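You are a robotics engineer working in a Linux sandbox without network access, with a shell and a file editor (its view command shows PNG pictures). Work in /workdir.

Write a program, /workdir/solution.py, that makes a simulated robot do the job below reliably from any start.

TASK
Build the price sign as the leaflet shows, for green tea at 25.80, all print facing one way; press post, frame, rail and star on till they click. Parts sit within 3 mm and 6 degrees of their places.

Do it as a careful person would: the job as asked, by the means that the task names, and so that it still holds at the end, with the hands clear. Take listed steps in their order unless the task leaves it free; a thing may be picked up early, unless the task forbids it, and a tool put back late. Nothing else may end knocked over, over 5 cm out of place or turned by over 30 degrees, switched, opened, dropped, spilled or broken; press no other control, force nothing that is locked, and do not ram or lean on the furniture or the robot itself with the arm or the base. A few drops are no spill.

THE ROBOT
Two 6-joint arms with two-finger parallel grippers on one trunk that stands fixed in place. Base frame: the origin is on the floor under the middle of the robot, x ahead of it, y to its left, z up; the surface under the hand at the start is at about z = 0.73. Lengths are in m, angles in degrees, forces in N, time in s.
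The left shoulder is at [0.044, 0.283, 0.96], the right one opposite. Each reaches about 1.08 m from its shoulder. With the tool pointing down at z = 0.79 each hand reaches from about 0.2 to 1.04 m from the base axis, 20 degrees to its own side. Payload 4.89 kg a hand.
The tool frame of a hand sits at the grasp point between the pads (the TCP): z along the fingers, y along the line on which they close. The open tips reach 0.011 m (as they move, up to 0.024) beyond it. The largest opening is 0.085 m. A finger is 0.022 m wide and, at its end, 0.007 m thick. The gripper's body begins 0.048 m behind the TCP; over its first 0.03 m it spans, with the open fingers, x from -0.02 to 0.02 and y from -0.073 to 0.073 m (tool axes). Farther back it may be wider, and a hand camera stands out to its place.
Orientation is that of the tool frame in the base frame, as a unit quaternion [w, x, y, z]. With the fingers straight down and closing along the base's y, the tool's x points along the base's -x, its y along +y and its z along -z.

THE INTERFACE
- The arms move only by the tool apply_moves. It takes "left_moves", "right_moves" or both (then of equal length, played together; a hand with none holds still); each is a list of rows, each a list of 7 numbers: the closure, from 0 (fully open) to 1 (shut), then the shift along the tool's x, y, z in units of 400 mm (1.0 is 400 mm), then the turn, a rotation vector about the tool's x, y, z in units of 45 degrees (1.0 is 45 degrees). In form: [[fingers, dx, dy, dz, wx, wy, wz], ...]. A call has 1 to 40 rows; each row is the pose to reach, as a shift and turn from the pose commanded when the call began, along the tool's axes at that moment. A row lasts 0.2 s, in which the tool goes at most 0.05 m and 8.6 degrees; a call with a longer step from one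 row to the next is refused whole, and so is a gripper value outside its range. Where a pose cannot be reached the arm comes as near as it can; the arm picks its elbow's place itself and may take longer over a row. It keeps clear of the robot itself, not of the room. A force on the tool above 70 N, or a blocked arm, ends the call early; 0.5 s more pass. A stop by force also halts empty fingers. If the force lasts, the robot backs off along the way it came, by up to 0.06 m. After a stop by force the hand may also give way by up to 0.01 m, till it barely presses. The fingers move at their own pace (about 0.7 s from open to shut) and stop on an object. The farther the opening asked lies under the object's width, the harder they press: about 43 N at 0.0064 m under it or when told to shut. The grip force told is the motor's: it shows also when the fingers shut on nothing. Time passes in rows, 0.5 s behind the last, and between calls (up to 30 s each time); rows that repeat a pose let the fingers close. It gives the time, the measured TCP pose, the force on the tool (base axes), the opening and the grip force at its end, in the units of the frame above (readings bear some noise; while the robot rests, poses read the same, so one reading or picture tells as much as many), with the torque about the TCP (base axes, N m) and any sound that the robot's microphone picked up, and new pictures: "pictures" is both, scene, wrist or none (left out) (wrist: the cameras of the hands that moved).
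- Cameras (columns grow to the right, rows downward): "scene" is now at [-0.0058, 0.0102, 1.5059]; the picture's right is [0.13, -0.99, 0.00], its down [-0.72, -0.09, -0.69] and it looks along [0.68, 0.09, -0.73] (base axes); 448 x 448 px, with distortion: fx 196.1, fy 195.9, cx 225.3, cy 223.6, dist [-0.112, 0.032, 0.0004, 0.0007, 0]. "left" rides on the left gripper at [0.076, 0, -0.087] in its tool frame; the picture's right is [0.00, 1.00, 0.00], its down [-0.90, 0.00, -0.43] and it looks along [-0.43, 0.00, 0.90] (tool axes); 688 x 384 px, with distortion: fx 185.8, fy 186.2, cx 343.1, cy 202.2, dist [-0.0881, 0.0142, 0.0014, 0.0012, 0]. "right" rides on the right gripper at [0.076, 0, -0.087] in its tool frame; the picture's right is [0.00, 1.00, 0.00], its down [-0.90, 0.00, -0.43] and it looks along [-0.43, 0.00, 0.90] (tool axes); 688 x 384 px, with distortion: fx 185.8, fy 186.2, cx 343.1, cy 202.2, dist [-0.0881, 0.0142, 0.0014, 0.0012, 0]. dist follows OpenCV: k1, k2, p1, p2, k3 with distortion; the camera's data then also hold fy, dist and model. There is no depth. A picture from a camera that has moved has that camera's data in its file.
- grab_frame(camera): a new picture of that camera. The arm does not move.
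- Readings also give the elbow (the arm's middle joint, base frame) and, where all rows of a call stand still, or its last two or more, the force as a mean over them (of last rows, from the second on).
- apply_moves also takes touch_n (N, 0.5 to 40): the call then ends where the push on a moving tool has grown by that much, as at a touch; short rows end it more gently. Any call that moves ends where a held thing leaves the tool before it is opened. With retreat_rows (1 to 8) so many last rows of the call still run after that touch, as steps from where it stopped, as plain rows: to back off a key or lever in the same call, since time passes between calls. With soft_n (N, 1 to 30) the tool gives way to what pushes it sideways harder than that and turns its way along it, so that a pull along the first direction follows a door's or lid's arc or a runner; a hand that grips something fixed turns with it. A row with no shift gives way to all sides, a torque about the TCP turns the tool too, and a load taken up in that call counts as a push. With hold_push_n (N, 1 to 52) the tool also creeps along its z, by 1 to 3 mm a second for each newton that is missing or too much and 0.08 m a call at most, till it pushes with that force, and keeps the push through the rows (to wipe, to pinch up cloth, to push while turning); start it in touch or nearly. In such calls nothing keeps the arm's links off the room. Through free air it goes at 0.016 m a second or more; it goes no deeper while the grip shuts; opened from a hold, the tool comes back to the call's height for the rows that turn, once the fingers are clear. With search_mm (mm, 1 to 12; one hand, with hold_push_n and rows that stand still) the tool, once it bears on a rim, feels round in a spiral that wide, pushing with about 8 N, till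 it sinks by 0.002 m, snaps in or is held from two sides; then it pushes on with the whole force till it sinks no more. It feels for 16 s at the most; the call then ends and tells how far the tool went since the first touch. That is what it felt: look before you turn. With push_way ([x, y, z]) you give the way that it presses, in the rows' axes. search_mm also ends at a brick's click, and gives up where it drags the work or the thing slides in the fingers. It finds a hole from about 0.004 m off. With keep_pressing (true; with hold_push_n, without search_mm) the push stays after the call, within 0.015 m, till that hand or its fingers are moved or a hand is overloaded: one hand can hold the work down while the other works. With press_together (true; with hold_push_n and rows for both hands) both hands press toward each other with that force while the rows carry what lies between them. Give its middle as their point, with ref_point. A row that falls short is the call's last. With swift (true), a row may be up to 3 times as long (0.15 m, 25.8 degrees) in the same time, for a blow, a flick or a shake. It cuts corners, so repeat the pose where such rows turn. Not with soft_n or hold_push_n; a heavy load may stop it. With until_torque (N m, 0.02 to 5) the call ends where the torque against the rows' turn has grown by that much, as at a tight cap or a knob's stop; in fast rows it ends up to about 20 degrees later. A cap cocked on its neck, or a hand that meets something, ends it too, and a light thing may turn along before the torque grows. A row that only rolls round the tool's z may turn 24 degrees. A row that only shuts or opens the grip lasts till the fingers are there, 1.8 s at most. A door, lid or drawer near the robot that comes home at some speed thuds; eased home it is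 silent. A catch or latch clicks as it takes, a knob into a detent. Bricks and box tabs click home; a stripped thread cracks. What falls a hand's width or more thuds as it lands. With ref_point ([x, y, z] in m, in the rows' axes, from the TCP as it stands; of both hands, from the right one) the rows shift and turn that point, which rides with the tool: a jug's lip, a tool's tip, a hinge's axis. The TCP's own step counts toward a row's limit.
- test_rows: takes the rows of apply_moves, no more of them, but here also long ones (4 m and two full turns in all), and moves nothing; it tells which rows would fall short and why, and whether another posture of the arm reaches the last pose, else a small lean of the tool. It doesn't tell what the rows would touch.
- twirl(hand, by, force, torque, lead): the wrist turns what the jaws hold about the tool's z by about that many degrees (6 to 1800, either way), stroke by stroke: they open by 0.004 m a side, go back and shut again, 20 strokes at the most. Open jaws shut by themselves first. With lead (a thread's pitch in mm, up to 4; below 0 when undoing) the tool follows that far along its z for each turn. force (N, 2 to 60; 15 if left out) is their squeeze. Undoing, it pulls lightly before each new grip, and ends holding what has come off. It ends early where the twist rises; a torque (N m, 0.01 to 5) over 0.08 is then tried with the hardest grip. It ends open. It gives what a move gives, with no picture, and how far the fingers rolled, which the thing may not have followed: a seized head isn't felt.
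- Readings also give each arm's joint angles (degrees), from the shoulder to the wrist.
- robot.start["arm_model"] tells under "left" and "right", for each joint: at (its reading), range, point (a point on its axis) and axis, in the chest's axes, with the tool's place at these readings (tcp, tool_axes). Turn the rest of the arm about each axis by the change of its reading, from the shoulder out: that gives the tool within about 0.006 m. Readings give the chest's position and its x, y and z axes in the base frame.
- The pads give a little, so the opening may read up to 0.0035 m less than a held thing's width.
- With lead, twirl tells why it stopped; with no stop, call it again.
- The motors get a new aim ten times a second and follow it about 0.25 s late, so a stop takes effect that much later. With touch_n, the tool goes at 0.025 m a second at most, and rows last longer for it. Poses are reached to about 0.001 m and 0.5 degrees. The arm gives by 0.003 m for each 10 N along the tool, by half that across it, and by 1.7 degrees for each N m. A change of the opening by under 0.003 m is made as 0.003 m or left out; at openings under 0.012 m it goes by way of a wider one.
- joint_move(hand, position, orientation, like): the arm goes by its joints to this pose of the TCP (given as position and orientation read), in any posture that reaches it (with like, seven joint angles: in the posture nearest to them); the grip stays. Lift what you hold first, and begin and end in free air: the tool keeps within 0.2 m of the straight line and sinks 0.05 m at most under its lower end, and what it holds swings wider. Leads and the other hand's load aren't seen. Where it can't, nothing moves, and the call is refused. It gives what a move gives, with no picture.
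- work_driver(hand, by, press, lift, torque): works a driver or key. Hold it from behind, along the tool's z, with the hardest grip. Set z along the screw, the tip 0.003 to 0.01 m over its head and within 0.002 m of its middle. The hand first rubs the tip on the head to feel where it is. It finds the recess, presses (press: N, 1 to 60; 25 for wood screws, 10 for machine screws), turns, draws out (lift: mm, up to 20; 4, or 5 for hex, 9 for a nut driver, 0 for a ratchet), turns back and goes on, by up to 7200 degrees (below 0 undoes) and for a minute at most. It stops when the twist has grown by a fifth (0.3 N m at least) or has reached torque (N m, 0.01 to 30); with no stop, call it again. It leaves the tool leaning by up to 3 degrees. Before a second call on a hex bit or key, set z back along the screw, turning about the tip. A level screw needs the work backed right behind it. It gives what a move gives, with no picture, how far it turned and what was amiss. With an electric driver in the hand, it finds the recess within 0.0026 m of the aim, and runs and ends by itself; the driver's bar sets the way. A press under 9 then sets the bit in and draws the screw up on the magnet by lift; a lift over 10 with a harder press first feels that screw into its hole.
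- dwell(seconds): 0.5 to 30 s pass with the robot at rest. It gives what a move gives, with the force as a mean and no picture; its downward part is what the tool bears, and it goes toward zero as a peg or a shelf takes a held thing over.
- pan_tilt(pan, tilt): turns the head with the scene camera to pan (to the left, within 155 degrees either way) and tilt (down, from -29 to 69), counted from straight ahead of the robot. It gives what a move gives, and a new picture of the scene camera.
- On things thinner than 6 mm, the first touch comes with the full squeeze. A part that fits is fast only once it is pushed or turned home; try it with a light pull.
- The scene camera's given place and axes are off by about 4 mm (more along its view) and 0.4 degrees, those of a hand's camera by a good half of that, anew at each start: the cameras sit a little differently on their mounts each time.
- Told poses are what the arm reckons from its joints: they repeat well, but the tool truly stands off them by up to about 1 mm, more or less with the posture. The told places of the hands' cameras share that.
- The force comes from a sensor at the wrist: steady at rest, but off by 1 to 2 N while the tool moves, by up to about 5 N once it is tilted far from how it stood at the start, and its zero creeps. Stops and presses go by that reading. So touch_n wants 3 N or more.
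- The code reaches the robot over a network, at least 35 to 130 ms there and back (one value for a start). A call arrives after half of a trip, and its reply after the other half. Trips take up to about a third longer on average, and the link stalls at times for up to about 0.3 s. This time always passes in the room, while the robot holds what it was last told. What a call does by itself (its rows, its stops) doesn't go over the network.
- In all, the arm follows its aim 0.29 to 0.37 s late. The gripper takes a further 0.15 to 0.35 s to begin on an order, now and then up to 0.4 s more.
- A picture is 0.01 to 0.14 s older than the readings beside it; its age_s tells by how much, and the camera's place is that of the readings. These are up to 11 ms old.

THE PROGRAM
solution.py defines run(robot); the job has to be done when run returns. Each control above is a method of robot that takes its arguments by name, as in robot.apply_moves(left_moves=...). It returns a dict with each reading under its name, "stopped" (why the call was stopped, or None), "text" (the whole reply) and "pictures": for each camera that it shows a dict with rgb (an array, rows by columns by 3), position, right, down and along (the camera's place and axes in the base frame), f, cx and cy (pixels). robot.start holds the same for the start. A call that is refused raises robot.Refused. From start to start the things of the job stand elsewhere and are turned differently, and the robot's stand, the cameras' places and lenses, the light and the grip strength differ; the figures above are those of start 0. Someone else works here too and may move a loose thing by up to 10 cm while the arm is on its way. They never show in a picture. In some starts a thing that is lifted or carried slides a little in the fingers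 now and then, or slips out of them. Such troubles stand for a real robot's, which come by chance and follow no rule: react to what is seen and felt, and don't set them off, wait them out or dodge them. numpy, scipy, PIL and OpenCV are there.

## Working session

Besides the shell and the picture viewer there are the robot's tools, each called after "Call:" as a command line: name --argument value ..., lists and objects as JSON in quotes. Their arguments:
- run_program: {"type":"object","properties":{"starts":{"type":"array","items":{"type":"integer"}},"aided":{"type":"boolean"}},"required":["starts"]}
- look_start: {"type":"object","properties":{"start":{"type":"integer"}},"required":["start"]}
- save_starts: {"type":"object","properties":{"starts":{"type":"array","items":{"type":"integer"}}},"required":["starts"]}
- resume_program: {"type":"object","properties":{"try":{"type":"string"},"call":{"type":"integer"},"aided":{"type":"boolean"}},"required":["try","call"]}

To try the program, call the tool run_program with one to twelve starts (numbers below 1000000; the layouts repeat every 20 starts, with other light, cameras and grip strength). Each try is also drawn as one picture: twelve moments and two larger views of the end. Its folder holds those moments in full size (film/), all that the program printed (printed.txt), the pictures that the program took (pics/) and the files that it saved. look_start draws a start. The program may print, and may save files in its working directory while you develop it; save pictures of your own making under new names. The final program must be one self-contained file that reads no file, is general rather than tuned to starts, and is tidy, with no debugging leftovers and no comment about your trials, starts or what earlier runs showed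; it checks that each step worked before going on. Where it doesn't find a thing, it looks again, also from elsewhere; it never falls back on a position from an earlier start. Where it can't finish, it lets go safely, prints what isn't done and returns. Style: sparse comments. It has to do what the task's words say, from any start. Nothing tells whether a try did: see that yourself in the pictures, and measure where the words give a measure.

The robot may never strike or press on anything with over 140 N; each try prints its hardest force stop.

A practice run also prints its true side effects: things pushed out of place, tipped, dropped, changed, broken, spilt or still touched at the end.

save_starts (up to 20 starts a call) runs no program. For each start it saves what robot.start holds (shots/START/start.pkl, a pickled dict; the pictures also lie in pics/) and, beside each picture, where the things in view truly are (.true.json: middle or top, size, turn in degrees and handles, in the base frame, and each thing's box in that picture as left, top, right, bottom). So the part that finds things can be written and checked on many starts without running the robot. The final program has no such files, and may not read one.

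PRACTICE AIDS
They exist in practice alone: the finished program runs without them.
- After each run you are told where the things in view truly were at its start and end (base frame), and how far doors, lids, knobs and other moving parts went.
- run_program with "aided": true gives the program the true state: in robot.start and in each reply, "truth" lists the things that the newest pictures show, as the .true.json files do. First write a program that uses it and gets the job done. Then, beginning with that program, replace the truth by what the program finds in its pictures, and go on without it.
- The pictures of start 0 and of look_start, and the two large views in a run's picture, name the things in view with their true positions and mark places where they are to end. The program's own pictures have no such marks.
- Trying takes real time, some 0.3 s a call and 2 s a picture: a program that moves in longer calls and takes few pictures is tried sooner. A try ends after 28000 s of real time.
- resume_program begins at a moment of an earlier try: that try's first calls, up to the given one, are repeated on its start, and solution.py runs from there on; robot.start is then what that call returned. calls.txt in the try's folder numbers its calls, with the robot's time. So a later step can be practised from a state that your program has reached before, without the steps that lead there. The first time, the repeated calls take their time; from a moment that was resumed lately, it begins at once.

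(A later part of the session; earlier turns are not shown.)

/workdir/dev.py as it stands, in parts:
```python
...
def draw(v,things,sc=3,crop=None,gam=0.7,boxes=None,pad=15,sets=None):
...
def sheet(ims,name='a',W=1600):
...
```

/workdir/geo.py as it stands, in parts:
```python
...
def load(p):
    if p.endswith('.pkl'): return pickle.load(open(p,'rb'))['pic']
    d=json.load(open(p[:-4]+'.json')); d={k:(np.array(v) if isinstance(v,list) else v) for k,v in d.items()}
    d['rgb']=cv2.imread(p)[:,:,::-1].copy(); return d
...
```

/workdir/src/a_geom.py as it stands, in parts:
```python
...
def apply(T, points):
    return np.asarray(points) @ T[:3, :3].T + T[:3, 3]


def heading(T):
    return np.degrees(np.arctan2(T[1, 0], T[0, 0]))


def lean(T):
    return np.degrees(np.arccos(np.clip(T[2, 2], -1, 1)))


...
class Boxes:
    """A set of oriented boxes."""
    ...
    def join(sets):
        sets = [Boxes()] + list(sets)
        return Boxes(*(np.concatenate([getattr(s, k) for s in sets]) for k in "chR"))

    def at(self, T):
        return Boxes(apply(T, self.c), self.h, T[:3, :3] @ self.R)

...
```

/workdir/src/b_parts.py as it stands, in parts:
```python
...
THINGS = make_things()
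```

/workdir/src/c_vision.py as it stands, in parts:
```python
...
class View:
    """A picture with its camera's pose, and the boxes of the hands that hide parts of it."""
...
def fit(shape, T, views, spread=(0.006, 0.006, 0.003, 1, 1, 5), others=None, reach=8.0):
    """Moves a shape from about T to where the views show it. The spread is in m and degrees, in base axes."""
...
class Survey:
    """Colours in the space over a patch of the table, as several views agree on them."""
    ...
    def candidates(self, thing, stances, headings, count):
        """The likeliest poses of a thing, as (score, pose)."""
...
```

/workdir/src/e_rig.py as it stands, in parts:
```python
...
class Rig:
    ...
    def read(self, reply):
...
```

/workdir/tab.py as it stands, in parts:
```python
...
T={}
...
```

```bash
cd /workdir && cat src/e_rig.py src/z_main.py dev.py build.sh
```

```text
# ---------------------------------------------------------------- moving and looking

class Trouble(Exception):
    """A step did not work; it may be tried again."""


class Dropped(Trouble):
    """What a hand held has left it."""


def aimed(target, distance, yaw, pitch):
    """The tool pose whose camera looks at a point: toward this heading, raised by pitch from straight down."""
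    T = turn("z", yaw) @ turn("y", 25.5 - pitch) @ DOWN
    return pose(np.array(target) - apply(T @ MOUNT, (0, 0, distance)), T[:3, :3])


def raised(T, by):
    return shift(z=by) @ T


def between(A, B, step, angle):
    """Poses on the straight way from A to B, ending with B."""
    v = untwist(inv(A) @ B)
    n = int(max(np.linalg.norm(v[:3]) / step, np.degrees(np.linalg.norm(v[3:])) / angle)) + 1
    return [A @ twist(v * (k + 1) / n) for k in range(n)]


class Rig:
    """The two arms with their cameras, and what is known of the things round them."""

    def __init__(self, robot):
        self.robot = robot
        start = robot.start
        chest = np.array(start["chest position"])
        self.arms = {h: Arm(start["arm_model"][h], chest, SIDE[h]) for h in HANDS}
        self.tool, self.width, self.force = {}, {}, {}
        self.read(start)
        self.closure = {h: float(np.clip(1 - self.width[h] / OPEN, 0, 1)) for h in HANDS}
        self.mount = {h: MOUNT for h in HANDS}
        self.bias = {h: [] for h in HANDS}
        self.tints = {}
        self.held = {h: None for h in HANDS}
        self.poses = {}
        self.room = Boxes([(0.6, 0, TABLE - 0.05)], [(0.5, 0.7, 0.05)])
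        self.heard = []

    def read(self, reply):
        for h in HANDS:
            if h + "_position" in reply:
                w, x, y, z = reply[h + "_orientation"]
                self.tool[h] = pose(reply[h + "_position"], Rotation.from_quat([x, y, z, w]).as_matrix())
                self.width[h] = reply[h + "_width"]
                self.force[h] = np.array(reply[h + "_contact_force"])
        self.reply = reply

    # ---- what is where

    def hand_at(self, hand):
        return hand_boxes(self.width[hand]).at(self.tool[hand])

    def carried(self, hand):
        name, grip = self.held[hand]
        return self.tool[hand] @ inv(grip)

    def standing(self, skip=(), exact=False):
        """The boxes of all things that no hand holds."""
        skip = set(skip) | {held[0] for held in self.held.values() if held}
        return Boxes.join((THINGS[n].shape.boxes if exact else THINGS[n].solid).at(T)
                          for n, T in self.poses.items() if n not in skip)

    def posture(self, hand):
        return self.arms[hand].solve(self.tool[hand], bend=0.0)

    def gauge(self, hand, width=None, skip=(), load=None, other=True):
        """A function that gives the clearance (m) of the hand, its load and its arm at a tool pose."""
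        load = load or self.held[hand]
        skip = tuple(skip) + ((load[0],) if load else ())
        points = hand_boxes(self.width[hand] if width is None else width).skin(0.009)
        if load:
            points = np.concatenate([points, apply(inv(load[1]), THINGS[load[0]].skin)])
        solids, balls = [self.room, self.standing(skip)], None
        if other:
            other = OTHER[hand]
            solids.append(self.hand_at(other))
            if self.held[other] and self.held[other][0] not in skip:
                solids.append(THINGS[self.held[other][0]].solid.at(self.carried(other)))
            q = self.posture(other)
            balls = None if q is None else self.arms[other].links(q)
        solids = Boxes.join(solids)

        def clearance(T, bend=14.0):
            q = self.arms[hand].solve(T, bend)
            if q is None:
                return -1.0
            centres, radii = self.arms[hand].links(q)
            p = apply(T, points)
            gap = min(solids.near(T[:3, 3], 0.27).distance(p).min(), (solids.distance(centres) - radii).min())
            if balls:
                mine, size = np.concatenate([centres, p[::7]]), np.r_[radii, np.zeros(len(p[::7]))]
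                gap = min(gap, (np.linalg.norm(mine[:, None] - balls[0], axis=2) - size[:, None] - balls[1]).min() - 0.01)
            return gap

        return clearance

    # ---- moving

    def follow(self, hand, path, **options):
        """Runs the tool through these poses. Returns why it stopped, if it did."""
        while path:
            rows, base = [], inv(self.tool[hand])
            for T in path[:40]:
                v = untwist(base @ T)
                if np.linalg.norm(v[3:]) > 2.6:
                    break
                rows.append([self.closure[hand]] + (v / np.repeat([0.4, np.pi / 4], 3)).tolist())
            path = path[len(rows):]
            self.read(self.robot.apply_moves(**{hand + "_moves": rows}, **options))
            self.heard.append(str(self.reply.get("sound") or ""))
            self.check_hold(hand)
            if self.reply["stopped"]:
                return self.reply["stopped"]
        return None

    def check_hold(self, hand):
        if self.held[hand] and self.width[hand] < 0.0015:
            name = self.held[hand][0]
            self.poses[name] = self.carried(hand)
            self.held[hand] = None
            raise Dropped(f"the {name} has left the {hand} hand")

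    def line(self, hand, T, step=0.03, **options):
        return self.follow(hand, between(self.tool[hand], T, step, 6.0), **options)

    def settle(self, hand, T):
        """Takes out what is left between the tool and T."""
        for _ in range(3):
            distance, angle = apart(self.tool[hand], T)
            if distance < 0.0003 and angle < 0.15:
                break
            self.line(hand, T)

    def fingers(self, hand, width):
        self.closure[hand] = float(np.clip(1 - width / OPEN, 0, 1))
        self.follow(hand, [self.tool[hand]])

    def route(self, hand, goal, margin=0.02):
        """A clear way to the goal: straight if it can be, else up, across and down."""
        arm, start = self.arms[hand], self.tool[hand]
        q0, q1 = self.posture(hand), arm.solve(goal)
        if q1 is None:
            return None
        clearance = self.gauge(hand)
        step = 0.03 if self.held[hand] else 0.042
        first, last = (min(clearance(T, 2.0) - 0.002, 0.008) for T in (start, goal))
        if last < 0:
            return None

        def lifted(T, z, inward):
            T = raised(T, max(z - T[2, 3], 0))
            for _ in range(30):
                if arm.solve(T) is not None and inward <= 0:
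                    break
                T[:2, 3] += 0.01 * unit(np.array([0.45, 0.3 * arm.side]) - T[:2, 3])
                inward -= 0.01
            return T

        def across(A, B):
            if q0 is None:
                return between(A, B, step, 7.0)
            qa, qb = arm.solve(A, 2.0), arm.solve(B, 2.0)
            if qa is None or qb is None:
                return [B]
            swept = np.abs(qb - qa)[[0, 3, 4, 5]]
            n = int(max(np.linalg.norm(B[:3, 3] - A[:3, 3]) / step, np.degrees(np.linalg.norm(swept)) / 6.5)) + 1
            while True:
                path = [A] + [pose(A[:3, 3] + (B - A)[:3, 3] * s, arm.attitude(qa + (qb - qa) * s))
                              for s in np.arange(1, n + 1) / n]
                if max(apart(a, b)[1] for a, b in zip(path, path[1:])) < 7.8:
                    return path[1:]
                n += 2

        def passes(path, need):
            dense = [T for a, b in zip(path, path[1:]) for T in between(a, b, 0.022, 10)]
            return all(clearance(T, 2.0) > need(T) for T in dense[::3] + dense[1::3] + dense[2::3])

        def need(T):
            away = [np.linalg.norm(T[:3, 3] - E[:3, 3]) + np.radians(apart(T, E)[1]) * 0.1 for E in (start, goal)]
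            return min(margin, first + 0.15 * away[0], last + 0.15 * away[1])

        path = across(start, goal)
        if passes([start] + path, need):
            return path
        for inward in (0.0, 0.1):
            for z in np.arange(min(start[2, 3], goal[2, 3]) + 0.03, 1.25, 0.03):
                A, B = lifted(start, z, inward), lifted(goal, z, inward)
                up, down = between(start, A, step, 7.0), between(B, goal, step, 7.0)
                path = across(A, B)
                if (passes([A] + path, need) and passes([start] + up, lambda T: first)
                        and passes([B] + down, lambda T: last)):
                    return up * (apart(start, A)[0] > 0.002) + path + down * (apart(B, goal)[0] > 0.002)
        return None

    def travel(self, hand, goal):
        path = self.route(hand, goal)
        other = OTHER[hand]
        if path is None and not self.held[other]:
            self.park(other)
            path = self.route(hand, goal)
        if path is None:
            raise Trouble(f"no clear way for the {hand} hand")
        stopped = self.follow(hand, path)
        if stopped or apart(self.tool[hand], goal)[0] > 0.01:
            raise Trouble(f"the {hand} hand did not get there: {stopped}")

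    def park(self, hand):
        goal = shift(0.4, 0.4 * SIDE[hand], 1.08) @ DOWN
        if apart(self.tool[hand], goal)[0] > 0.02:
            self.follow(hand, self.route(hand, goal) or [])

    # ---- looking

    def look(self, camera):
        picture = self.robot.grab_frame(camera=camera)["pictures"][camera]
        return self.view(camera, picture)

    def view(self, camera, picture):
        u, _, vt = np.linalg.svd(np.array([picture["right"], picture["down"], picture["along"]]).T)
        T, tool = pose(picture["position"], u @ vt), None
        if camera in HANDS:
            tool = T @ inv(MOUNT)
            self.bias[camera].append(self.tool[camera][:3, 3] - tool[:3, 3])
            tool[:3, 3] += np.median(self.bias[camera], axis=0)
            T = tool @ self.mount[camera]
        tints = self.tints.setdefault(camera, [])
        tint = table_tint(picture["rgb"])
        if tint is not None:
            tints.append(tint)
        hidden = Boxes.join(self.hand_at(h) for h in HANDS)
        return View(picture, T, camera, tool, hidden, np.median(tints, axis=0) if tints else 1.0)

    def vantage(self, hand, target, distance, yaws, pitch, margin=0.015):
        """The clear tool pose that looks at the target from the first of these headings that has one."""
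        clearance = self.gauge(hand, OPEN, other=False)
        for extra in (0.0, 0.03, 0.06, 0.1):
            for yaw in yaws:
                T = aimed(target, distance + extra, yaw, pitch)
                if clearance(T) > margin:
                    return T
        return None


import pickle
def run(robot):
    rig = Rig(robot)
    scene = rig.view("scene", robot.start["pictures"]["scene"])
    x, y = np.arange(0.1, 1.3, 0.005), np.arange(-0.9, 1.0, 0.005)
    points = np.stack(np.meshgrid(x, y, [TABLE], indexing="ij"), -1)[:, :, 0]
    top = likeness(sample(scene.rgb, scene.project(points)), "table") > 0.5
    top = cv2.morphologyEx(top.astype(np.uint8), cv2.MORPH_OPEN, np.ones((5, 5)))
    rows, cols = np.flatnonzero(top.sum(1) > 50), np.flatnonzero(top.sum(0) > 30)
    near, far, right, left = x[rows[0]], x[rows[-1]], y[cols[0]], y[cols[-1]]
    print('table', near, far, right, left)
    rig.room = Boxes.spans([(near/MM, far/MM, right/MM, left/MM, 600, 730)])
    mid = (left + right) / 2
    views = []
    for hand in HANDS:
        rig.park(hand)
    for hand in HANDS:
        s = SIDE[hand]
        for cam, yaw, pitch in (((near + 0.13, mid + 0.22 * s, 1.06), 0, 42), ((near + 0.33, mid + 0.3 * s, 1.14), 0, 18), ((near + 0.45, mid + 0.12 * s, 1.14), 0, 5)):
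            T = aimed(cam, 0, yaw, pitch)
            print(hand, T[:3, 3], rig.arms[hand].solve(T))
            rig.travel(hand, T)
            views.append(rig.look(hand))
        rig.park(hand)
    pickle.dump(([dict(vars(v), hidden=vars(v.hidden), rgb=v.rgb.astype(np.float16)) for v in views], (near, far, right, left)), open('survey.pkl', 'wb'))
import glob,pickle,json,time,sys
src=''.join(open(f).read() for f in sorted(glob.glob('/workdir/src/[a-y]_*.py')))
exec(compile(src,'src','exec'),globals())
np.set_printoptions(precision=4,suppress=True,linewidth=170)
def q2T(p,q): return pose(p,Rotation.from_quat([q[1],q[2],q[3],q[0]]).as_matrix())
def picT(p):
    u,_,vt=np.linalg.svd(np.array([p['right'],p['down'],p['along']]).T); return pose(p['position'],u@vt)
def ldv(f,hand='left',corr=np.eye(4)):
    d=pickle.load(open(f,'rb')); p=d['pic']; l=d['last']
    tool=q2T(l[hand+'_position'],l[hand+'_orientation'])
    hid=hand_boxes(l[hand+'_width'],False).at(tool) if 'hand_boxes' in globals() else None
    v=View(p,picT(p)@corr,hand,tool,hid); v.raw=p['rgb']; v.truth=d['truth']; return v
def draw(v,things,sc=3,crop=None,gam=0.7,boxes=None,pad=15,sets=None):
    im=cv2.resize((255*(getattr(v,'raw',v.rgb)/255.)**gam).astype(np.uint8),None,fx=sc,fy=sc,interpolation=cv2.INTER_CUBIC)
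    al=[]
    for s,T in things:
        e=Edges(v,s,inv(v.T)@T,Boxes(),2); al.append(e.uv)
        _,w=e.match(np.zeros(len(e.p)),0.7) if len(e.p) else (0,[])
        for uv,o,ww in zip(e.uv,e.outline,w):
            cv2.circle(im,tuple(np.round(((uv+.5)*sc-.5)*8).astype(int)),8,((0,255,255) if o else (255,255,0)) if ww>0.25 else (0,0,255),-1,cv2.LINE_AA,3)
    if boxes is not None:
        for c,h,R in zip(boxes.c,boxes.h,boxes.R):
            for k in range(3):
                t,a,b=np.roll(np.eye(3),-k,axis=0)
                for n in (a+b,a-b,b-a,-a-b):
                    P=c+(h*(n+np.linspace(-1,1,12)[:,None]*t))@R.T
                    P=P[apply(inv(v.T),P)[:,2]>0.01]
                    if len(P)>1: cv2.polylines(im,[np.clip((v.project(P)+.5)*sc-.5,-9000,9000).astype(np.int32)],False,(255,0,255),1)
    if crop=='auto':
        a=np.concatenate(al)
        crop=[*np.maximum(a.min(0)-pad,0),*(a.max(0)+pad)] if len(a) else None
    if crop is not None: im=im[int(crop[1]*sc):int(crop[3]*sc),int(crop[0]*sc):int(crop[2]*sc)]
    return im
def sheet(ims,name='a',W=1600):
    rows=[[]]
    for i in ims:
        i=i[:,:W]
        if sum(j.shape[1]+4 for j in rows[-1])+i.shape[1]>W and rows[-1]: rows.append([])
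        rows[-1].append(i)
    out=[]
    for r in rows:
        H=max(i.shape[0] for i in r)+4; a=np.hstack([cv2.copyMakeBorder(i,0,H-i.shape[0],0,4,0) for i in r]); out.append(a)
    W=max(a.shape[1] for a in out)
    cv2.imwrite(f'/workdir/v/{name}.png',np.vstack([cv2.copyMakeBorder(a,0,0,0,W-a.shape[1],0) for a in out])[:,:,::-1])
def edge_report(shape,items,minn=6):
    # per straight edge: best shift along its two normals, in mm
    keys={}
    for v,C in items:
        e=Edges(v,shape,C,Boxes(),3)
        if not len(e.p): continue
        g,w=e.match(np.zeros(len(e.p)),1.2)
        for j,i in enumerate(e.index):
            p=shape.p[i]; t=shape.t[i]; k=(tuple(np.round((p-t*(p@t))*1000,1)+0.),tuple(np.round(t,2)+0.))
            J=[((v.pixels(apply(C,p+1e-3*n))-e.uv[j])@e.n[j]) for n in (shape.n1[i],shape.n2[i])]
            keys.setdefault(k,[shape.n1[i],shape.n2[i],[]])[2].append((*J,g[j],w[j]))
    for k,(n1,n2,r) in sorted(keys.items(),key=lambda a:(a[0][1],a[0][0])):
        r=np.array(r); w=r[:,3]
        if w.sum()<minn: continue
        H=r[:,:2].T@(r[:,:2]*w[:,None])+np.eye(2)*0.3; d=np.linalg.solve(H,r[:,:2].T@(w*r[:,2])); sd=np.sqrt(np.diag(np.linalg.inv(H)))*0.6
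        print('xyz'[int(np.argmax(np.abs(k[1])))],np.array(k[0]),'->',np.round(np.array(k[0])+d[0]*n1+d[1]*n2,1),'sd',np.round(np.abs(sd[0]*n1+sd[1]*n2),1),'n',int(w.sum()),'/',len(w))
def rect(v,T,ax,val,ur,vr,res=0.25,gam=0.7,tick=10,flip=False):
    # plane of T's frame: ax = 'xz' etc, the third coordinate = val (mm)
    a=np.arange(ur[0],ur[1],res); b=np.arange(vr[1],vr[0],-res)
    P=np.full((len(b),len(a),3),float(val)); P[...,'xyz'.index(ax[0])]=a[None]; P[...,'xyz'.index(ax[1])]=b[:,None]
    m=v.project(apply(T,P*MM)).astype(np.float32)
    im=cv2.remap((255*(getattr(v,'raw',v.rgb)/255.)**gam).astype(np.uint8),m[...,0],m[...,1],cv2.INTER_CUBIC)
    if tick:
        for u in np.arange(np.ceil(ur[0]/tick)*tick,ur[1],tick):
            x=int(round((u-ur[0])/res))
            if u%(2*tick)==0 or tick/res>30: cv2.putText(im,'%d'%u,(x-8,10),0,0.35,(255,255,0),1)
            for w in np.arange(np.ceil(vr[0]/tick)*tick,vr[1],tick):
                y=int(round((vr[1]-w)/res)); cv2.drawMarker(im,(x,y),(0,255,255),0,3)
        for w in np.arange(np.ceil(vr[0]/tick)*tick,vr[1],tick): cv2.putText(im,'%d'%w,(0,int((vr[1]-w)/res)+3),0,0.35,(255,255,0),1)
    return im
def rawfit(shape,T,vs,spread=[.003]*3+[.02]*3,reach=8,others=None):
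    x,q,C,_=adjust([(v,shape,(lambda x,v=v: inv(v.T)@T@twist(x))) for v in vs],spread,others,reach); return T@twist(x),q
cat /workdir/src/[a-z]_*.py > /workdir/solution.py
```

View /workdir/start0/pics/000_scene.png

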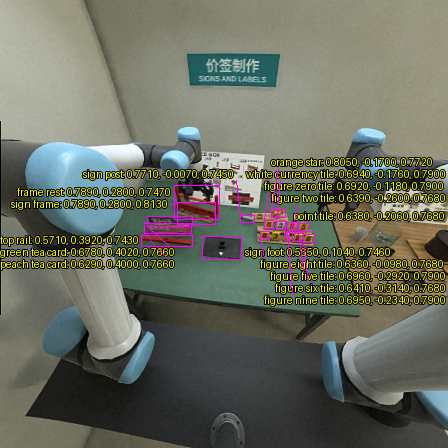

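```bash
cd /workdir && cat tab.py pv.py view.py && ls runs runs/009_start1 runs/009_start1/* | head -80 && python3 -c "
from tab import T
for k,v in T[1].items(): print(k,v)
"
```

```text
import json,glob
T={}
for s in range(20):
    d={}
    for c in ['scene','left','right']:
        for t in json.load(open(f'shots/{s}/pics/000_{c}.true.json'))['things']:
            d[t['name']]=t
    T[s]=d
names=sorted({n for d in T.values() for n in d})
if __name__=='__main__':
  for n in names:
    print(n, {tuple(d[n]['size']) for d in T.values() if n in d}, {k for d in T.values() if n in d for k in d[n]})
    if 'tile' in n and 'rack' not in n: continue
    for s in range(20):
        t=T[s].get(n)
        if t: print('   ',s,t['centre'],t['yaw'],t['tilt'],t['foot_top_z'])
import sys,cv2,numpy as np
from geo import *
# pv.py out cols scale [crop=l,t,r,b] files(pkl/png)...
out,cols,sc=sys.argv[1],int(sys.argv[2]),float(sys.argv[3]); crop=None; ims=[]; gam=1; rot=False
for a in sys.argv[4:]:
    if a.startswith('crop='): crop=None if a=='crop=' else [int(x) for x in a[5:].split(',')]
    elif a.startswith('g='): gam=float(a[2:])
    elif a=='rot': rot=not rot
    else:
        im=(load(a)['rgb'][:,:,::-1] if a.endswith('pkl') else cv2.imread(a))
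        if crop: im=im[crop[1]:crop[3],crop[0]:crop[2]]
        if rot: im=im[::-1,::-1]
        im=(255*(im/255.)**gam).astype(np.uint8)
        im=cv2.resize(im,None,fx=sc,fy=sc,interpolation=cv2.INTER_CUBIC if sc>=1 else cv2.INTER_AREA)
        cv2.putText(im,a.split('/')[-1][:-4],(3,14),0,0.45,(0,255,255),1)
        ims.append(im)
H=max(i.shape[0] for i in ims);W=max(i.shape[1] for i in ims)
ims=[cv2.copyMakeBorder(i,0,H-i.shape[0],0,W-i.shape[1],0) for i in ims]
while len(ims)%cols: ims.append(np.zeros_like(ims[0]))
cv2.imwrite('v/'+out+'.png',np.vstack([np.hstack(ims[i:i+cols]) for i in range(0,len(ims),cols)]))
import sys,cv2,numpy as np
# usage: view.py out cols scale [crop=l,t,r,b] [rot] files...
out,cols,sc=sys.argv[1],int(sys.argv[2]),float(sys.argv[3]); crop=None; rot=False; ims=[]
for a in sys.argv[4:]:
    if a.startswith('crop='): crop=None if a=='crop=' else [int(x) for x in a[5:].split(',')]
    elif a=='rot': rot=not rot
    else:
        im=cv2.imread(a)
        if crop: im=im[crop[1]:crop[3],crop[0]:crop[2]]
        if rot: im=im[::-1,::-1]
        im=cv2.resize(im,None,fx=sc,fy=sc,interpolation=cv2.INTER_CUBIC if sc>=1 else cv2.INTER_AREA)
        cv2.putText(im,a.split('/')[-1][:-4],(3,14),0,0.45,(0,255,255),1)
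        ims.append(im)
H=max(i.shape[0] for i in ims);W=max(i.shape[1] for i in ims)
ims=[cv2.copyMakeBorder(i,0,H-i.shape[0],0,W-i.shape[1],0) for i in ims]
while len(ims)%cols: ims.append(np.zeros_like(ims[0]))
cv2.imwrite('v/'+out+'.png',np.vstack([np.hstack(ims[i:i+cols]) for i in range(0,len(ims),cols)]))
runs/009_start1/calls.txt
runs/009_start1/film.png
runs/009_start1/printed.txt
runs/009_start1/solution.py
runs/009_start1/survey.pkl

runs:
002_start1
003_start12
004_start12
005_start9
006_start17
007_start3
009_start0
009_start1
009_start2
009_start3
009_start4
009_start5
009_start6
009_start7
009_start8
009_start9

runs/009_start1:
calls.txt
film
film.png
pics
printed.txt
solution.py
survey.pkl

runs/009_start1/film:
00_0s.png
01_0s.png
02_7s.png
03_7s.png
04_7s.png
05_13s.png
06_13s.png
07_20s.png
08_20s.png
09_20s.png
10_24s.png
11_24s.png

runs/009_start1/pics:
000_left.json
000_left.png
000_right.json
000_right.png
000_scene.json
000_scene.png
005_left.json
005_left.png
007_left.json
007_left.png
009_left.json
009_left.png
013_right.json
013_right.png
015_right.json
015_right.png
018_right.json
018_right.png
sign foot {'name': 'sign foot', 'centre': [0.51, 0.062, 0.746], 'size': [0.18, 0.12, 0.033], 'yaw': -66.0, 'tilt': 0, 'foot_top_z': [0.73, 0.763], 'box': [497, -16, 658, 108]}
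figure eight tile {'name': 'figure eight tile', 'centre': [0.47, -0.094, 0.768], 'size': [0.038, 0.006, 0.06], 'yaw': -88.0, 'tilt': 0, 'foot_top_z': [0.738, 0.798], 'box': [462, -6, 492, -2]}
point tile {'name': 'point tile', 'centre': [0.474, -0.202, 0.768], 'size': [0.014, 0.006, 0.06], 'yaw': -88.0, 'tilt': 0, 'foot_top_z': [0.738, 0.798], 'box': [391, -9, 404, -3]}
figure two tile {'name': 'figure two tile', 'centre': [0.475, -0.256, 0.768], 'size': [0.038, 0.006, 0.06], 'yaw': -88.0, 'tilt': 0, 'foot_top_z': [0.738, 0.798], 'box': [342, -10, 372, -3]}
figure zero tile {'name': 'figure zero tile', 'centre': [0.527, -0.114, 0.79], 'size': [0.038, 0.006, 0.06], 'yaw': -88.0, 'tilt': 0, 'foot_top_z': [0.76, 0.82], 'box': [448, 14, 509, 44]}
white currency tile {'name': 'white currency tile', 'centre': [0.529, -0.172, 0.79], 'size': [0.035, 0.006, 0.06], 'yaw': -88.0, 'tilt': 0, 'foot_top_z': [0.76, 0.82], 'box': [406, 14, 456, 41]}
figure five tile {'name': 'figure five tile', 'centre': [0.532, -0.288, 0.79], 'size': [0.038, 0.006, 0.06], 'yaw': -88.0, 'tilt': 0, 'foot_top_z': [0.76, 0.82], 'box': [311, 16, 348, 41]}
green tea card {'name': 'green tea card', 'centre': [0.579, 0.355, 0.766], 'size': [0.24, 0.004, 0.056], 'yaw': -90.0, 'tilt': 0, 'foot_top_z': [0.738, 0.794], 'box': [642, 72, 762, 95]}
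sign post {'name': 'sign post', 'centre': [0.618, -0.255, 0.74], 'size': [0.02, 0.02, 0.075], 'yaw': -17.0, 'tilt': 90, 'foot_top_z': [0.73, 0.75], 'box': [342, 80, 370, 133]}
sign frame {'name': 'sign frame', 'centre': [0.769, 0.393, 0.803], 'size': [0.256, 0.046, 0.147], 'yaw': 176.0, 'tilt': 0, 'foot_top_z': [0.73, 0.877], 'box': [596, 126, 756, 301]}
top rail {'name': 'top rail', 'centre': [0.467, 0.339, 0.743], 'size': [0.263, 0.023, 0.027], 'yaw': -96.0, 'tilt': 0, 'foot_top_z': [0.73, 0.757], 'box': [713, -53, 807, -15]}
orange star {'name': 'orange star', 'centre': [0.706, -0.179, 0.772], 'size': [0.072, 0.013, 0.064], 'yaw': -88.0, 'tilt': 0, 'foot_top_z': [0.74, 0.804], 'box': [378, 158, 427, 175]}
figure nine tile {'name': 'figure nine tile', 'centre': [0.531, -0.23, 0.79], 'size': [0.038, 0.006, 0.06], 'yaw': -88.0, 'tilt': 0, 'foot_top_z': [0.76, 0.82], 'box': [361, 14, 404, 40]}
post rack {'name': 'post rack', 'centre': [0.704, -0.144, 0.742], 'size': [0.2, 0.07, 0.024], 'yaw': -88.0, 'tilt': 0, 'foot_top_z': [0.73, 0.754], 'box': [359, 137, 473, 182]}
tile rack {'name': 'tile rack', 'centre': [0.502, -0.201, 0.752], 'size': [0.28, 0.09, 0.044], 'yaw': -88.0, 'tilt': 0, 'foot_top_z': [0.73, 0.774], 'box': [290, -9, 500, 68]}
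figure six tile {'name': 'figure six tile', 'centre': [0.477, -0.31, 0.768], 'size': [0.038, 0.006, 0.06], 'yaw': -88.0, 'tilt': 0, 'foot_top_z': [0.738, 0.798], 'box': [298, -10, 330, -1]}
```

```bash
cd /workdir && python3 view.py out 2 1.1 runs/009_start1/pics/0{05,13,07,15,09,18}_*.png && python3 - <<'E'
from tab import T
import numpy as np
for s in range(20):
    d=T[s]
    f=lambda n: ('%.2f %+.2f %4d'%(*d[n]['centre'][:2],d[n]['yaw'])) if n in d else '      -       '
    print('%2d'%s,*[f(n)+' |' for n in ('sign foot','sign post','sign frame','top rail','green tea card','tile rack','orange star')])
E
```

```text
 0 0.56 +0.10  -90 | 0.77 -0.01   96 | 0.79 +0.28 -105 | 0.57 +0.39  -90 | 0.68 +0.40  -88 |       -        | 0.81 -0.17  -84 |
 1 0.51 +0.06  -66 | 0.62 -0.26  -17 | 0.77 +0.39  176 | 0.47 +0.34  -96 | 0.58 +0.35  -90 | 0.50 -0.20  -88 | 0.71 -0.18  -88 |
 2 0.62 -0.01 -145 | 0.82 +0.00  -96 | 0.80 +0.28  -87 | 0.57 +0.28  -95 | 0.68 +0.28  -86 | 0.67 -0.30  -92 | 0.81 -0.32  -73 |
 3 0.66 +0.11  -96 | 0.85 +0.13   76 | 0.81 +0.32  -91 | 0.58 +0.39  -84 | 0.71 +0.40  -82 |       -        | 0.83 -0.17  -90 |
 4 0.66 +0.07   83 | 0.73 -0.16  120 | 0.87 +0.42   -8 | 0.57 +0.37  -91 | 0.68 +0.36  -86 |       -        | 0.81 -0.17  -88 |
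 5 0.78 +0.02  -20 | 0.92 -0.24   86 | 0.91 +0.29  173 | 0.62 +0.31  -94 | 0.73 +0.28  -95 |       -        | 0.84 -0.25  -90 |
 6 0.66 +0.14  106 | 0.59 +0.00 -171 | 0.74 +0.42  -96 | 0.51 +0.31   89 | 0.65 +0.39  -86 | 0.62 -0.19  -97 | 0.76 -0.19  -95 |
 7 0.73 +0.08   37 | 0.73 -0.08   60 | 0.78 +0.36  -99 | 0.57 +0.30   93 | 0.68 +0.33  -87 | 0.63 -0.24  -86 | 0.81 -0.19  -83 |
 8 0.58 +0.09   65 | 0.73 +0.07 -162 | 0.69 +0.37 -102 | 0.47 +0.36  -91 | 0.57 +0.38  -92 |       -        | 0.69 -0.25  -90 |
 9 0.59 +0.00  -85 | 0.54 +0.15 -149 | 0.68 +0.31  -94 | 0.46 +0.28   89 | 0.59 +0.33  -92 | 0.52 -0.25  -88 | 0.65 -0.32  -98 |
10 0.66 +0.05  -68 | 0.71 -0.38  161 | 0.74 +0.32  -88 | 0.52 +0.30  -94 | 0.64 +0.34  -96 |       -        | 0.74 -0.28  -77 |
11 0.55 +0.02  148 | 0.81 -0.28  -65 | 0.72 +0.31  -88 | 0.52 +0.29  -86 | 0.63 +0.30  -95 |       -        | 0.74 -0.25  -90 |
12 0.66 -0.04  100 | 0.54 +0.06  109 | 0.76 +0.30    9 | 0.47 +0.18  -85 | 0.58 +0.29  -90 |       -        | 0.69 -0.31  -93 |
13 0.78 +0.03 -179 | 0.63 -0.05   70 | 0.85 +0.29  -98 | 0.62 +0.25  -84 | 0.74 +0.28  -85 | 0.69 -0.28  -76 | 0.84 -0.34  -89 |
14 0.64 +0.04   14 | 0.85 -0.04  -99 | 0.77 +0.34  -87 | 0.57 +0.37  -89 | 0.68 +0.33  -91 | 0.64 -0.24 -113 | 0.80 -0.20  -90 |
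15 0.74 +0.12 -119 | 0.67 +0.20 -169 | 0.93 +0.43 -163 | 0.62 +0.39  -82 | 0.76 +0.36  -84 |       -        | 0.86 -0.16  -87 |
16 0.58 +0.04 -122 | 0.75 -0.23   79 | 0.68 +0.30  -97 | 0.48 +0.33  -94 | 0.59 +0.32  -89 | 0.57 -0.30  -81 | 0.69 -0.25  -90 |
17 0.65 -0.04   31 | 0.85 -0.39  141 | 0.83 -0.00  100 | 0.63 +0.23  -92 | 0.75 +0.26  -85 |       -        | 0.85 -0.29  -86 |
18 0.71 +0.01   58 | 0.76 -0.23 -171 | 0.79 +0.26  -93 | 0.58 +0.22  -94 | 0.70 +0.31  -84 | 0.64 -0.27  -89 | 0.79 -0.25  -95 |
19 0.59 +0.04 -150 | 0.47 -0.11  -10 | 0.77 +0.30    5 | 0.47 +0.30  -78 | 0.60 +0.33  -86 |       -        | 0.69 -0.27  -86 |
```

View /workdir/v/out.png

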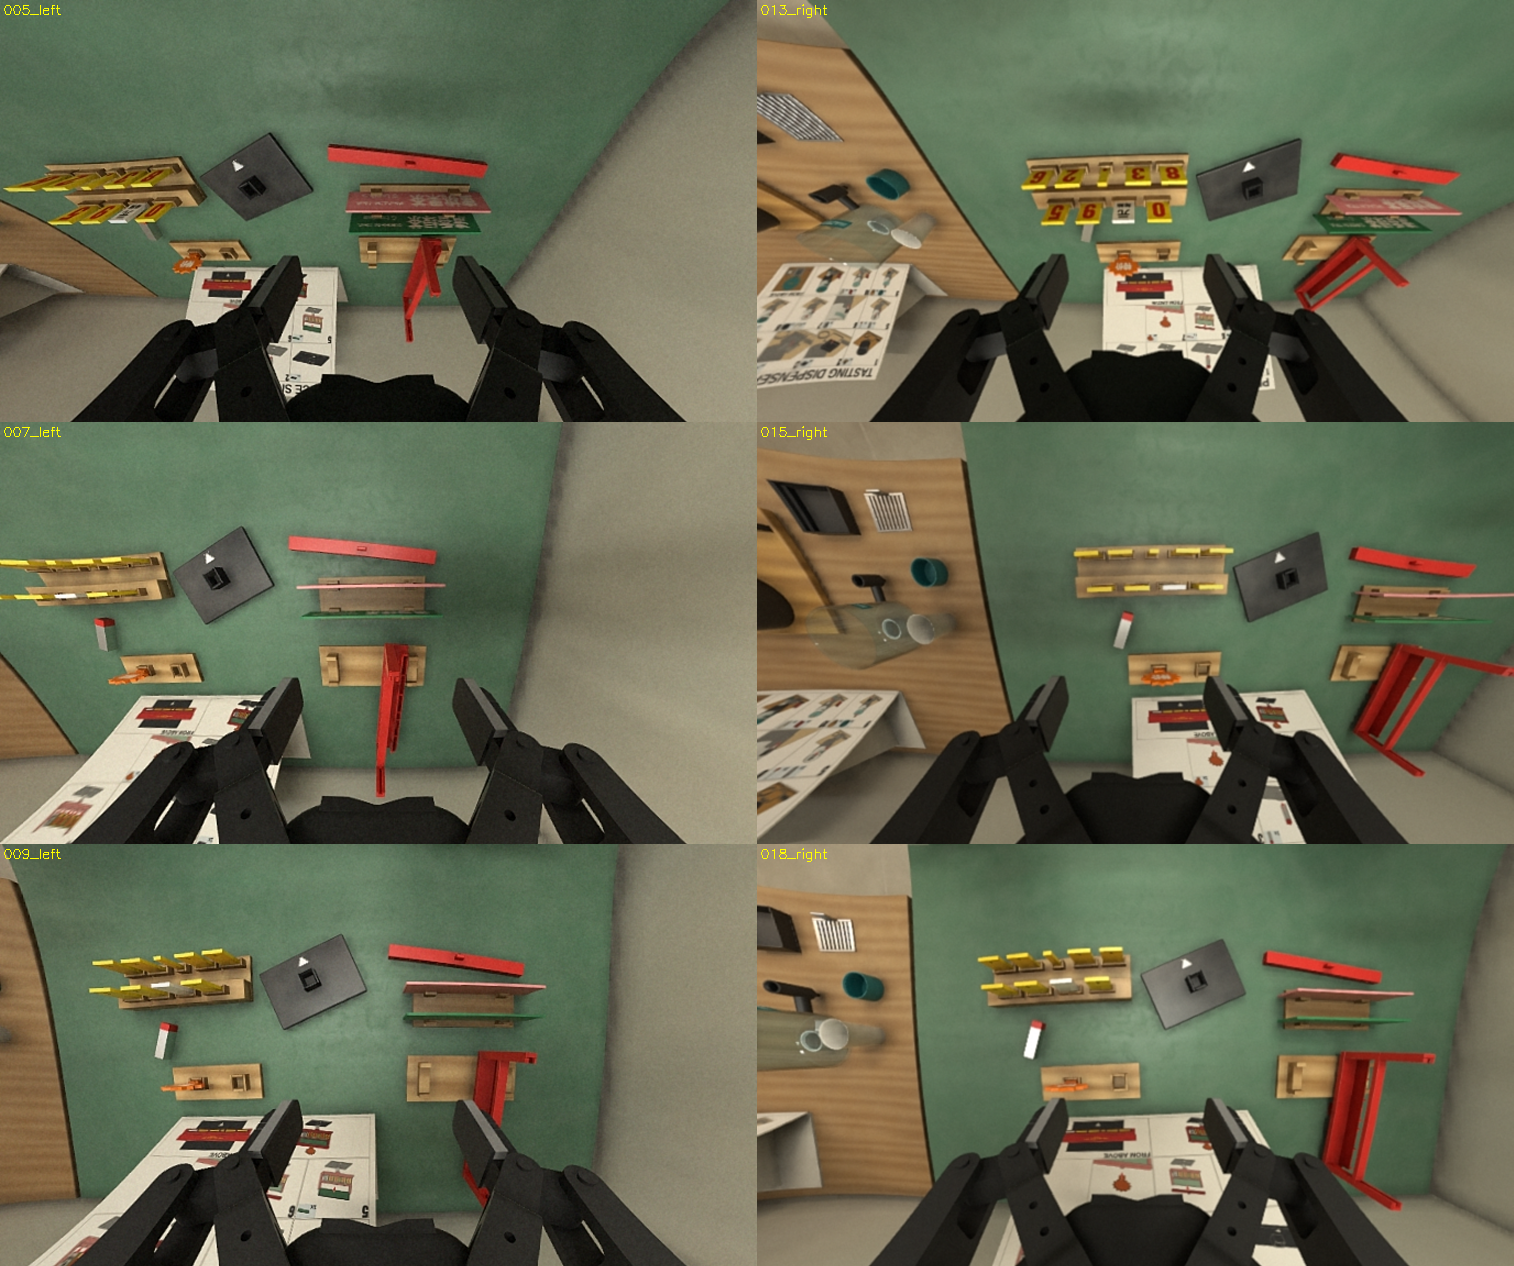

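```bash
cd /workdir && cat >> dev.py <<'E'
def mkview(d):
    v=View.__new__(View); v.__dict__.update(d); b=Boxes(); b.__dict__.update(d['hidden']); v.hidden=b; v.rgb=v.rgb.astype(np.float32); return v
def ldsurvey(f):
    vs,ext=pickle.load(open(f,'rb')); return [mkview(d) for d in vs],ext
NAMES={'foot':'sign foot','post':'sign post','frame':'sign frame','rail':'top rail','card':'green tea card','star':'orange star','full rack':'tile rack','tile rack':'tile rack','star rack':'post rack','card rack':'card rack','frame rest':'frame rest',
 '2':'figure two tile','5':'figure five tile','8':'figure eight tile','0':'figure zero tile','3':'figure three tile','6':'figure six tile','9':'figure nine tile','.':'point tile','yuan':'white currency tile'}
def centre(name,T):
    b=THINGS[name].solid; lo,hi=(b.c-b.h).min(0),(b.c+b.h).max(0); return apply(T,(lo+hi)/2)
E
cat > t1.py <<'E'
exec(open('dev.py').read())
from tab import T as TR
for s in (1,8,9):
    views,(near,far,right,left)=ldsurvey(f'runs/009_start{s}/survey.pkl')
    print(s,near,far,right,left)
    area=((near+0.03,far-0.02),(right+0.03,left-0.03))
    known={}
    for name in ('leaflet','frame','full rack','card rack','rail','foot','card','star','star rack','post','frame rest'):
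        t0=time.time(); th=THINGS[name]
        kb=Boxes.join(THINGS[n].solid.at(T) for n,T in known.items())
        sv=Survey(views,area,kb)
        c=sv.candidates(th,th.stances,th.headings,3); t1=time.time()
        res=[(*fit(th.shape,T,views,(0.008,0.008,0.003,2,2,5),kb),sc) for sc,T in c]
        T,q,sc=max(res,key=lambda r:r[1]+r[2]); known[name]=T
        tr=TR[s].get(NAMES.get(name))
        print('%-10s'%name,['%.2f/%.2f'%(r[2],r[1]) for r in res],centre(name,T),'%.1f %.1f'%(heading(T),lean(T)),tr and (tr['centre'],tr['yaw']),'%.1f %.1f'%(t1-t0,time.time()-t1))
    sheet([draw(v,[(THINGS[n].shape,T) for n,T in known.items()],sc=2,crop=(100,60,600,330)) for v in views[1::2]],f's{s}',2100)
E
python3 t1.py
```

```text
1 0.18500000000000008 0.9800000000000008 -0.5399999999999997 0.6750000000000015
leaflet    ['0.36/0.24', '0.34/0.03', '0.34/0.06'] [ 0.8556 -0.0827  0.857 ] -87.5 29.4 None 1.1 0.1
frame      ['0.69/0.52', '0.57/0.51', '0.51/0.28'] [0.7684 0.394  0.7986] 175.2 0.8 ([0.769, 0.393, 0.803], 176.0) 1.9 0.2
full rack  ['0.55/0.48', '0.38/0.21', '0.34/0.23'] [ 0.4984 -0.2022  0.7772] -87.5 2.2 ([0.502, -0.201, 0.752], -88.0) 0.7 0.5
card rack  ['0.43/0.36', '0.38/0.26', '0.27/0.23'] [0.5524 0.3533 0.7605] -89.2 1.8 None 0.5 0.2
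rail       ['0.77/0.39', '0.69/0.31', '0.61/0.31'] [0.4642 0.3401 0.7414] -95.3 2.0 ([0.467, 0.339, 0.743], -96.0) 0.3 0.1
foot       ['0.57/0.64', '0.57/0.64', '0.50/0.58'] [0.5071 0.0591 0.7502] -66.3 2.4 ([0.51, 0.062, 0.746], -66.0) 0.3 0.2
card       ['0.32/0.29', '0.27/0.19', '0.21/0.11'] [0.5791 0.353  0.7667] -89.6 3.2 ([0.579, 0.355, 0.766], -90.0) 0.4 0.1
star       ['0.73/0.50', '0.56/0.50', '0.50/0.51'] [ 0.7031 -0.1806  0.7709] -87.5 1.5 ([0.706, -0.179, 0.772], -88.0) 0.5 0.2
star rack  ['0.63/0.60', '0.56/0.36', '0.54/0.57'] [ 0.7022 -0.1489  0.7446] -87.8 0.9 ([0.704, -0.144, 0.742], -88.0) 0.4 0.2
post       ['0.78/0.40', '0.63/0.42', '0.61/0.40'] [ 0.614  -0.2558  0.7468] -106.9 89.5 ([0.618, -0.255, 0.74], -17.0) 0.8 0.1
frame rest ['0.48/0.62', '0.40/0.49', '0.36/0.36'] [0.6933 0.3552 0.7492] -90.2 1.1 None 0.3 0.2
8 0.1950000000000001 0.9850000000000008 -0.5349999999999997 0.6750000000000015
leaflet    ['0.39/0.05', '0.38/0.30', '0.34/0.06'] [ 0.8511 -0.0193  0.8571] -89.4 30.0 None 0.8 0.1
frame      ['0.76/0.65', '0.62/0.42', '0.51/0.29'] [0.6849 0.3722 0.8132] -101.6 0.4 ([0.686, 0.372, 0.813], -102.0) 2.1 0.3
full rack  ['0.56/0.63', '0.39/0.20', '0.35/0.19'] [ 0.5502 -0.214   0.7751] -72.7 0.2 None 0.8 0.6
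card rack  ['0.52/0.41', '0.42/0.25', '0.20/0.21'] [0.5492 0.3788 0.76  ] -91.9 0.5 ([0.55, 0.379, 0.742], -92.0) 0.6 0.2
rail       ['0.82/0.57', '0.72/0.41', '0.36/0.36'] [0.4645 0.3645 0.7416] -90.9 1.3 ([0.466, 0.365, 0.743], -91.0) 0.3 0.1
foot       ['0.61/0.78', '0.60/0.78', '0.50/0.38'] [0.5763 0.0934 0.7467] 64.8 0.4 ([0.576, 0.094, 0.746], 65.0) 0.3 0.2
card       ['0.30/0.32', '0.26/0.17', '0.24/0.32'] [0.5752 0.3778 0.7654] -91.8 1.0 ([0.575, 0.378, 0.766], -92.0) 0.4 0.1
star       ['0.73/0.57', '0.55/0.46', '0.52/0.55'] [ 0.6944 -0.2549  0.7745] -89.5 0.9 ([0.694, -0.253, 0.772], -90.0) 0.5 0.2
star rack  ['0.64/0.64', '0.54/0.33', '0.48/0.46'] [ 0.6949 -0.2193  0.7409] -89.8 0.5 None 0.4 0.1
post       ['0.76/0.51', '0.61/0.33', '0.58/0.50'] [0.7271 0.0729 0.7389] 108.9 89.0 ([0.728, 0.073, 0.74], -162.0) 0.8 0.1
frame rest ['0.48/0.49', '0.36/0.28', '0.34/0.30'] [0.6857 0.3726 0.7435] -101.7 0.7 None 0.3 0.1
9 0.19000000000000009 0.9900000000000008 -0.5699999999999997 0.6400000000000013
leaflet    ['0.35/0.35', '0.35/0.34', '0.34/0.03'] [ 0.8419 -0.0338  0.8558] -92.4 29.7 None 0.7 0.1
frame      ['0.74/0.69', '0.61/0.35', '0.57/0.65'] [0.6821 0.3117 0.8133] -93.8 0.5 ([0.683, 0.311, 0.813], -94.0) 2.0 0.3
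full rack  ['0.60/0.63', '0.44/0.31', '0.39/0.28'] [ 0.5167 -0.2517  0.7735] -88.5 0.8 ([0.52, -0.251, 0.752], -88.0) 0.7 0.6
card rack  ['0.54/0.43', '0.43/0.28', '0.37/0.25'] [0.5634 0.3296 0.7607] -91.7 1.0 None 0.5 0.2
rail       ['0.82/0.73', '0.73/0.60', '0.36/0.47'] [0.4622 0.2794 0.7435] -91.1 2.3 ([0.464, 0.278, 0.743], 89.0) 0.3 0.1
foot       ['0.61/0.69', '0.59/0.69', '0.50/0.34'] [0.5868 0.003  0.7452] -85.4 1.1 ([0.588, 0.004, 0.746], -85.0) 0.3 0.2
card       ['0.28/0.15', '0.28/0.31', '0.23/0.11'] [0.5885 0.3299 0.7622] -91.8 1.2 ([0.59, 0.329, 0.766], -92.0) 0.4 0.1
star       ['0.71/0.52', '0.56/0.42', '0.44/0.50'] [ 0.6453 -0.3171  0.7726] -97.6 0.3 ([0.648, -0.316, 0.772], -98.0) 0.5 0.2
star rack  ['0.66/0.68', '0.57/0.38', '0.54/0.44'] [ 0.6504 -0.283   0.7379] -98.2 0.7 ([0.653, -0.282, 0.742], -98.0) 0.3 0.1
post       ['0.74/0.41', '0.59/0.39', '0.58/0.37'] [0.536  0.1469 0.7373] 120.6 89.6 ([0.538, 0.146, 0.74], -149.0) 0.7 0.1
frame rest ['0.41/0.40', '0.32/0.27', '0.30/0.22'] [0.6817 0.3119 0.7454] -93.8 1.8 None 0.3 0.1
```

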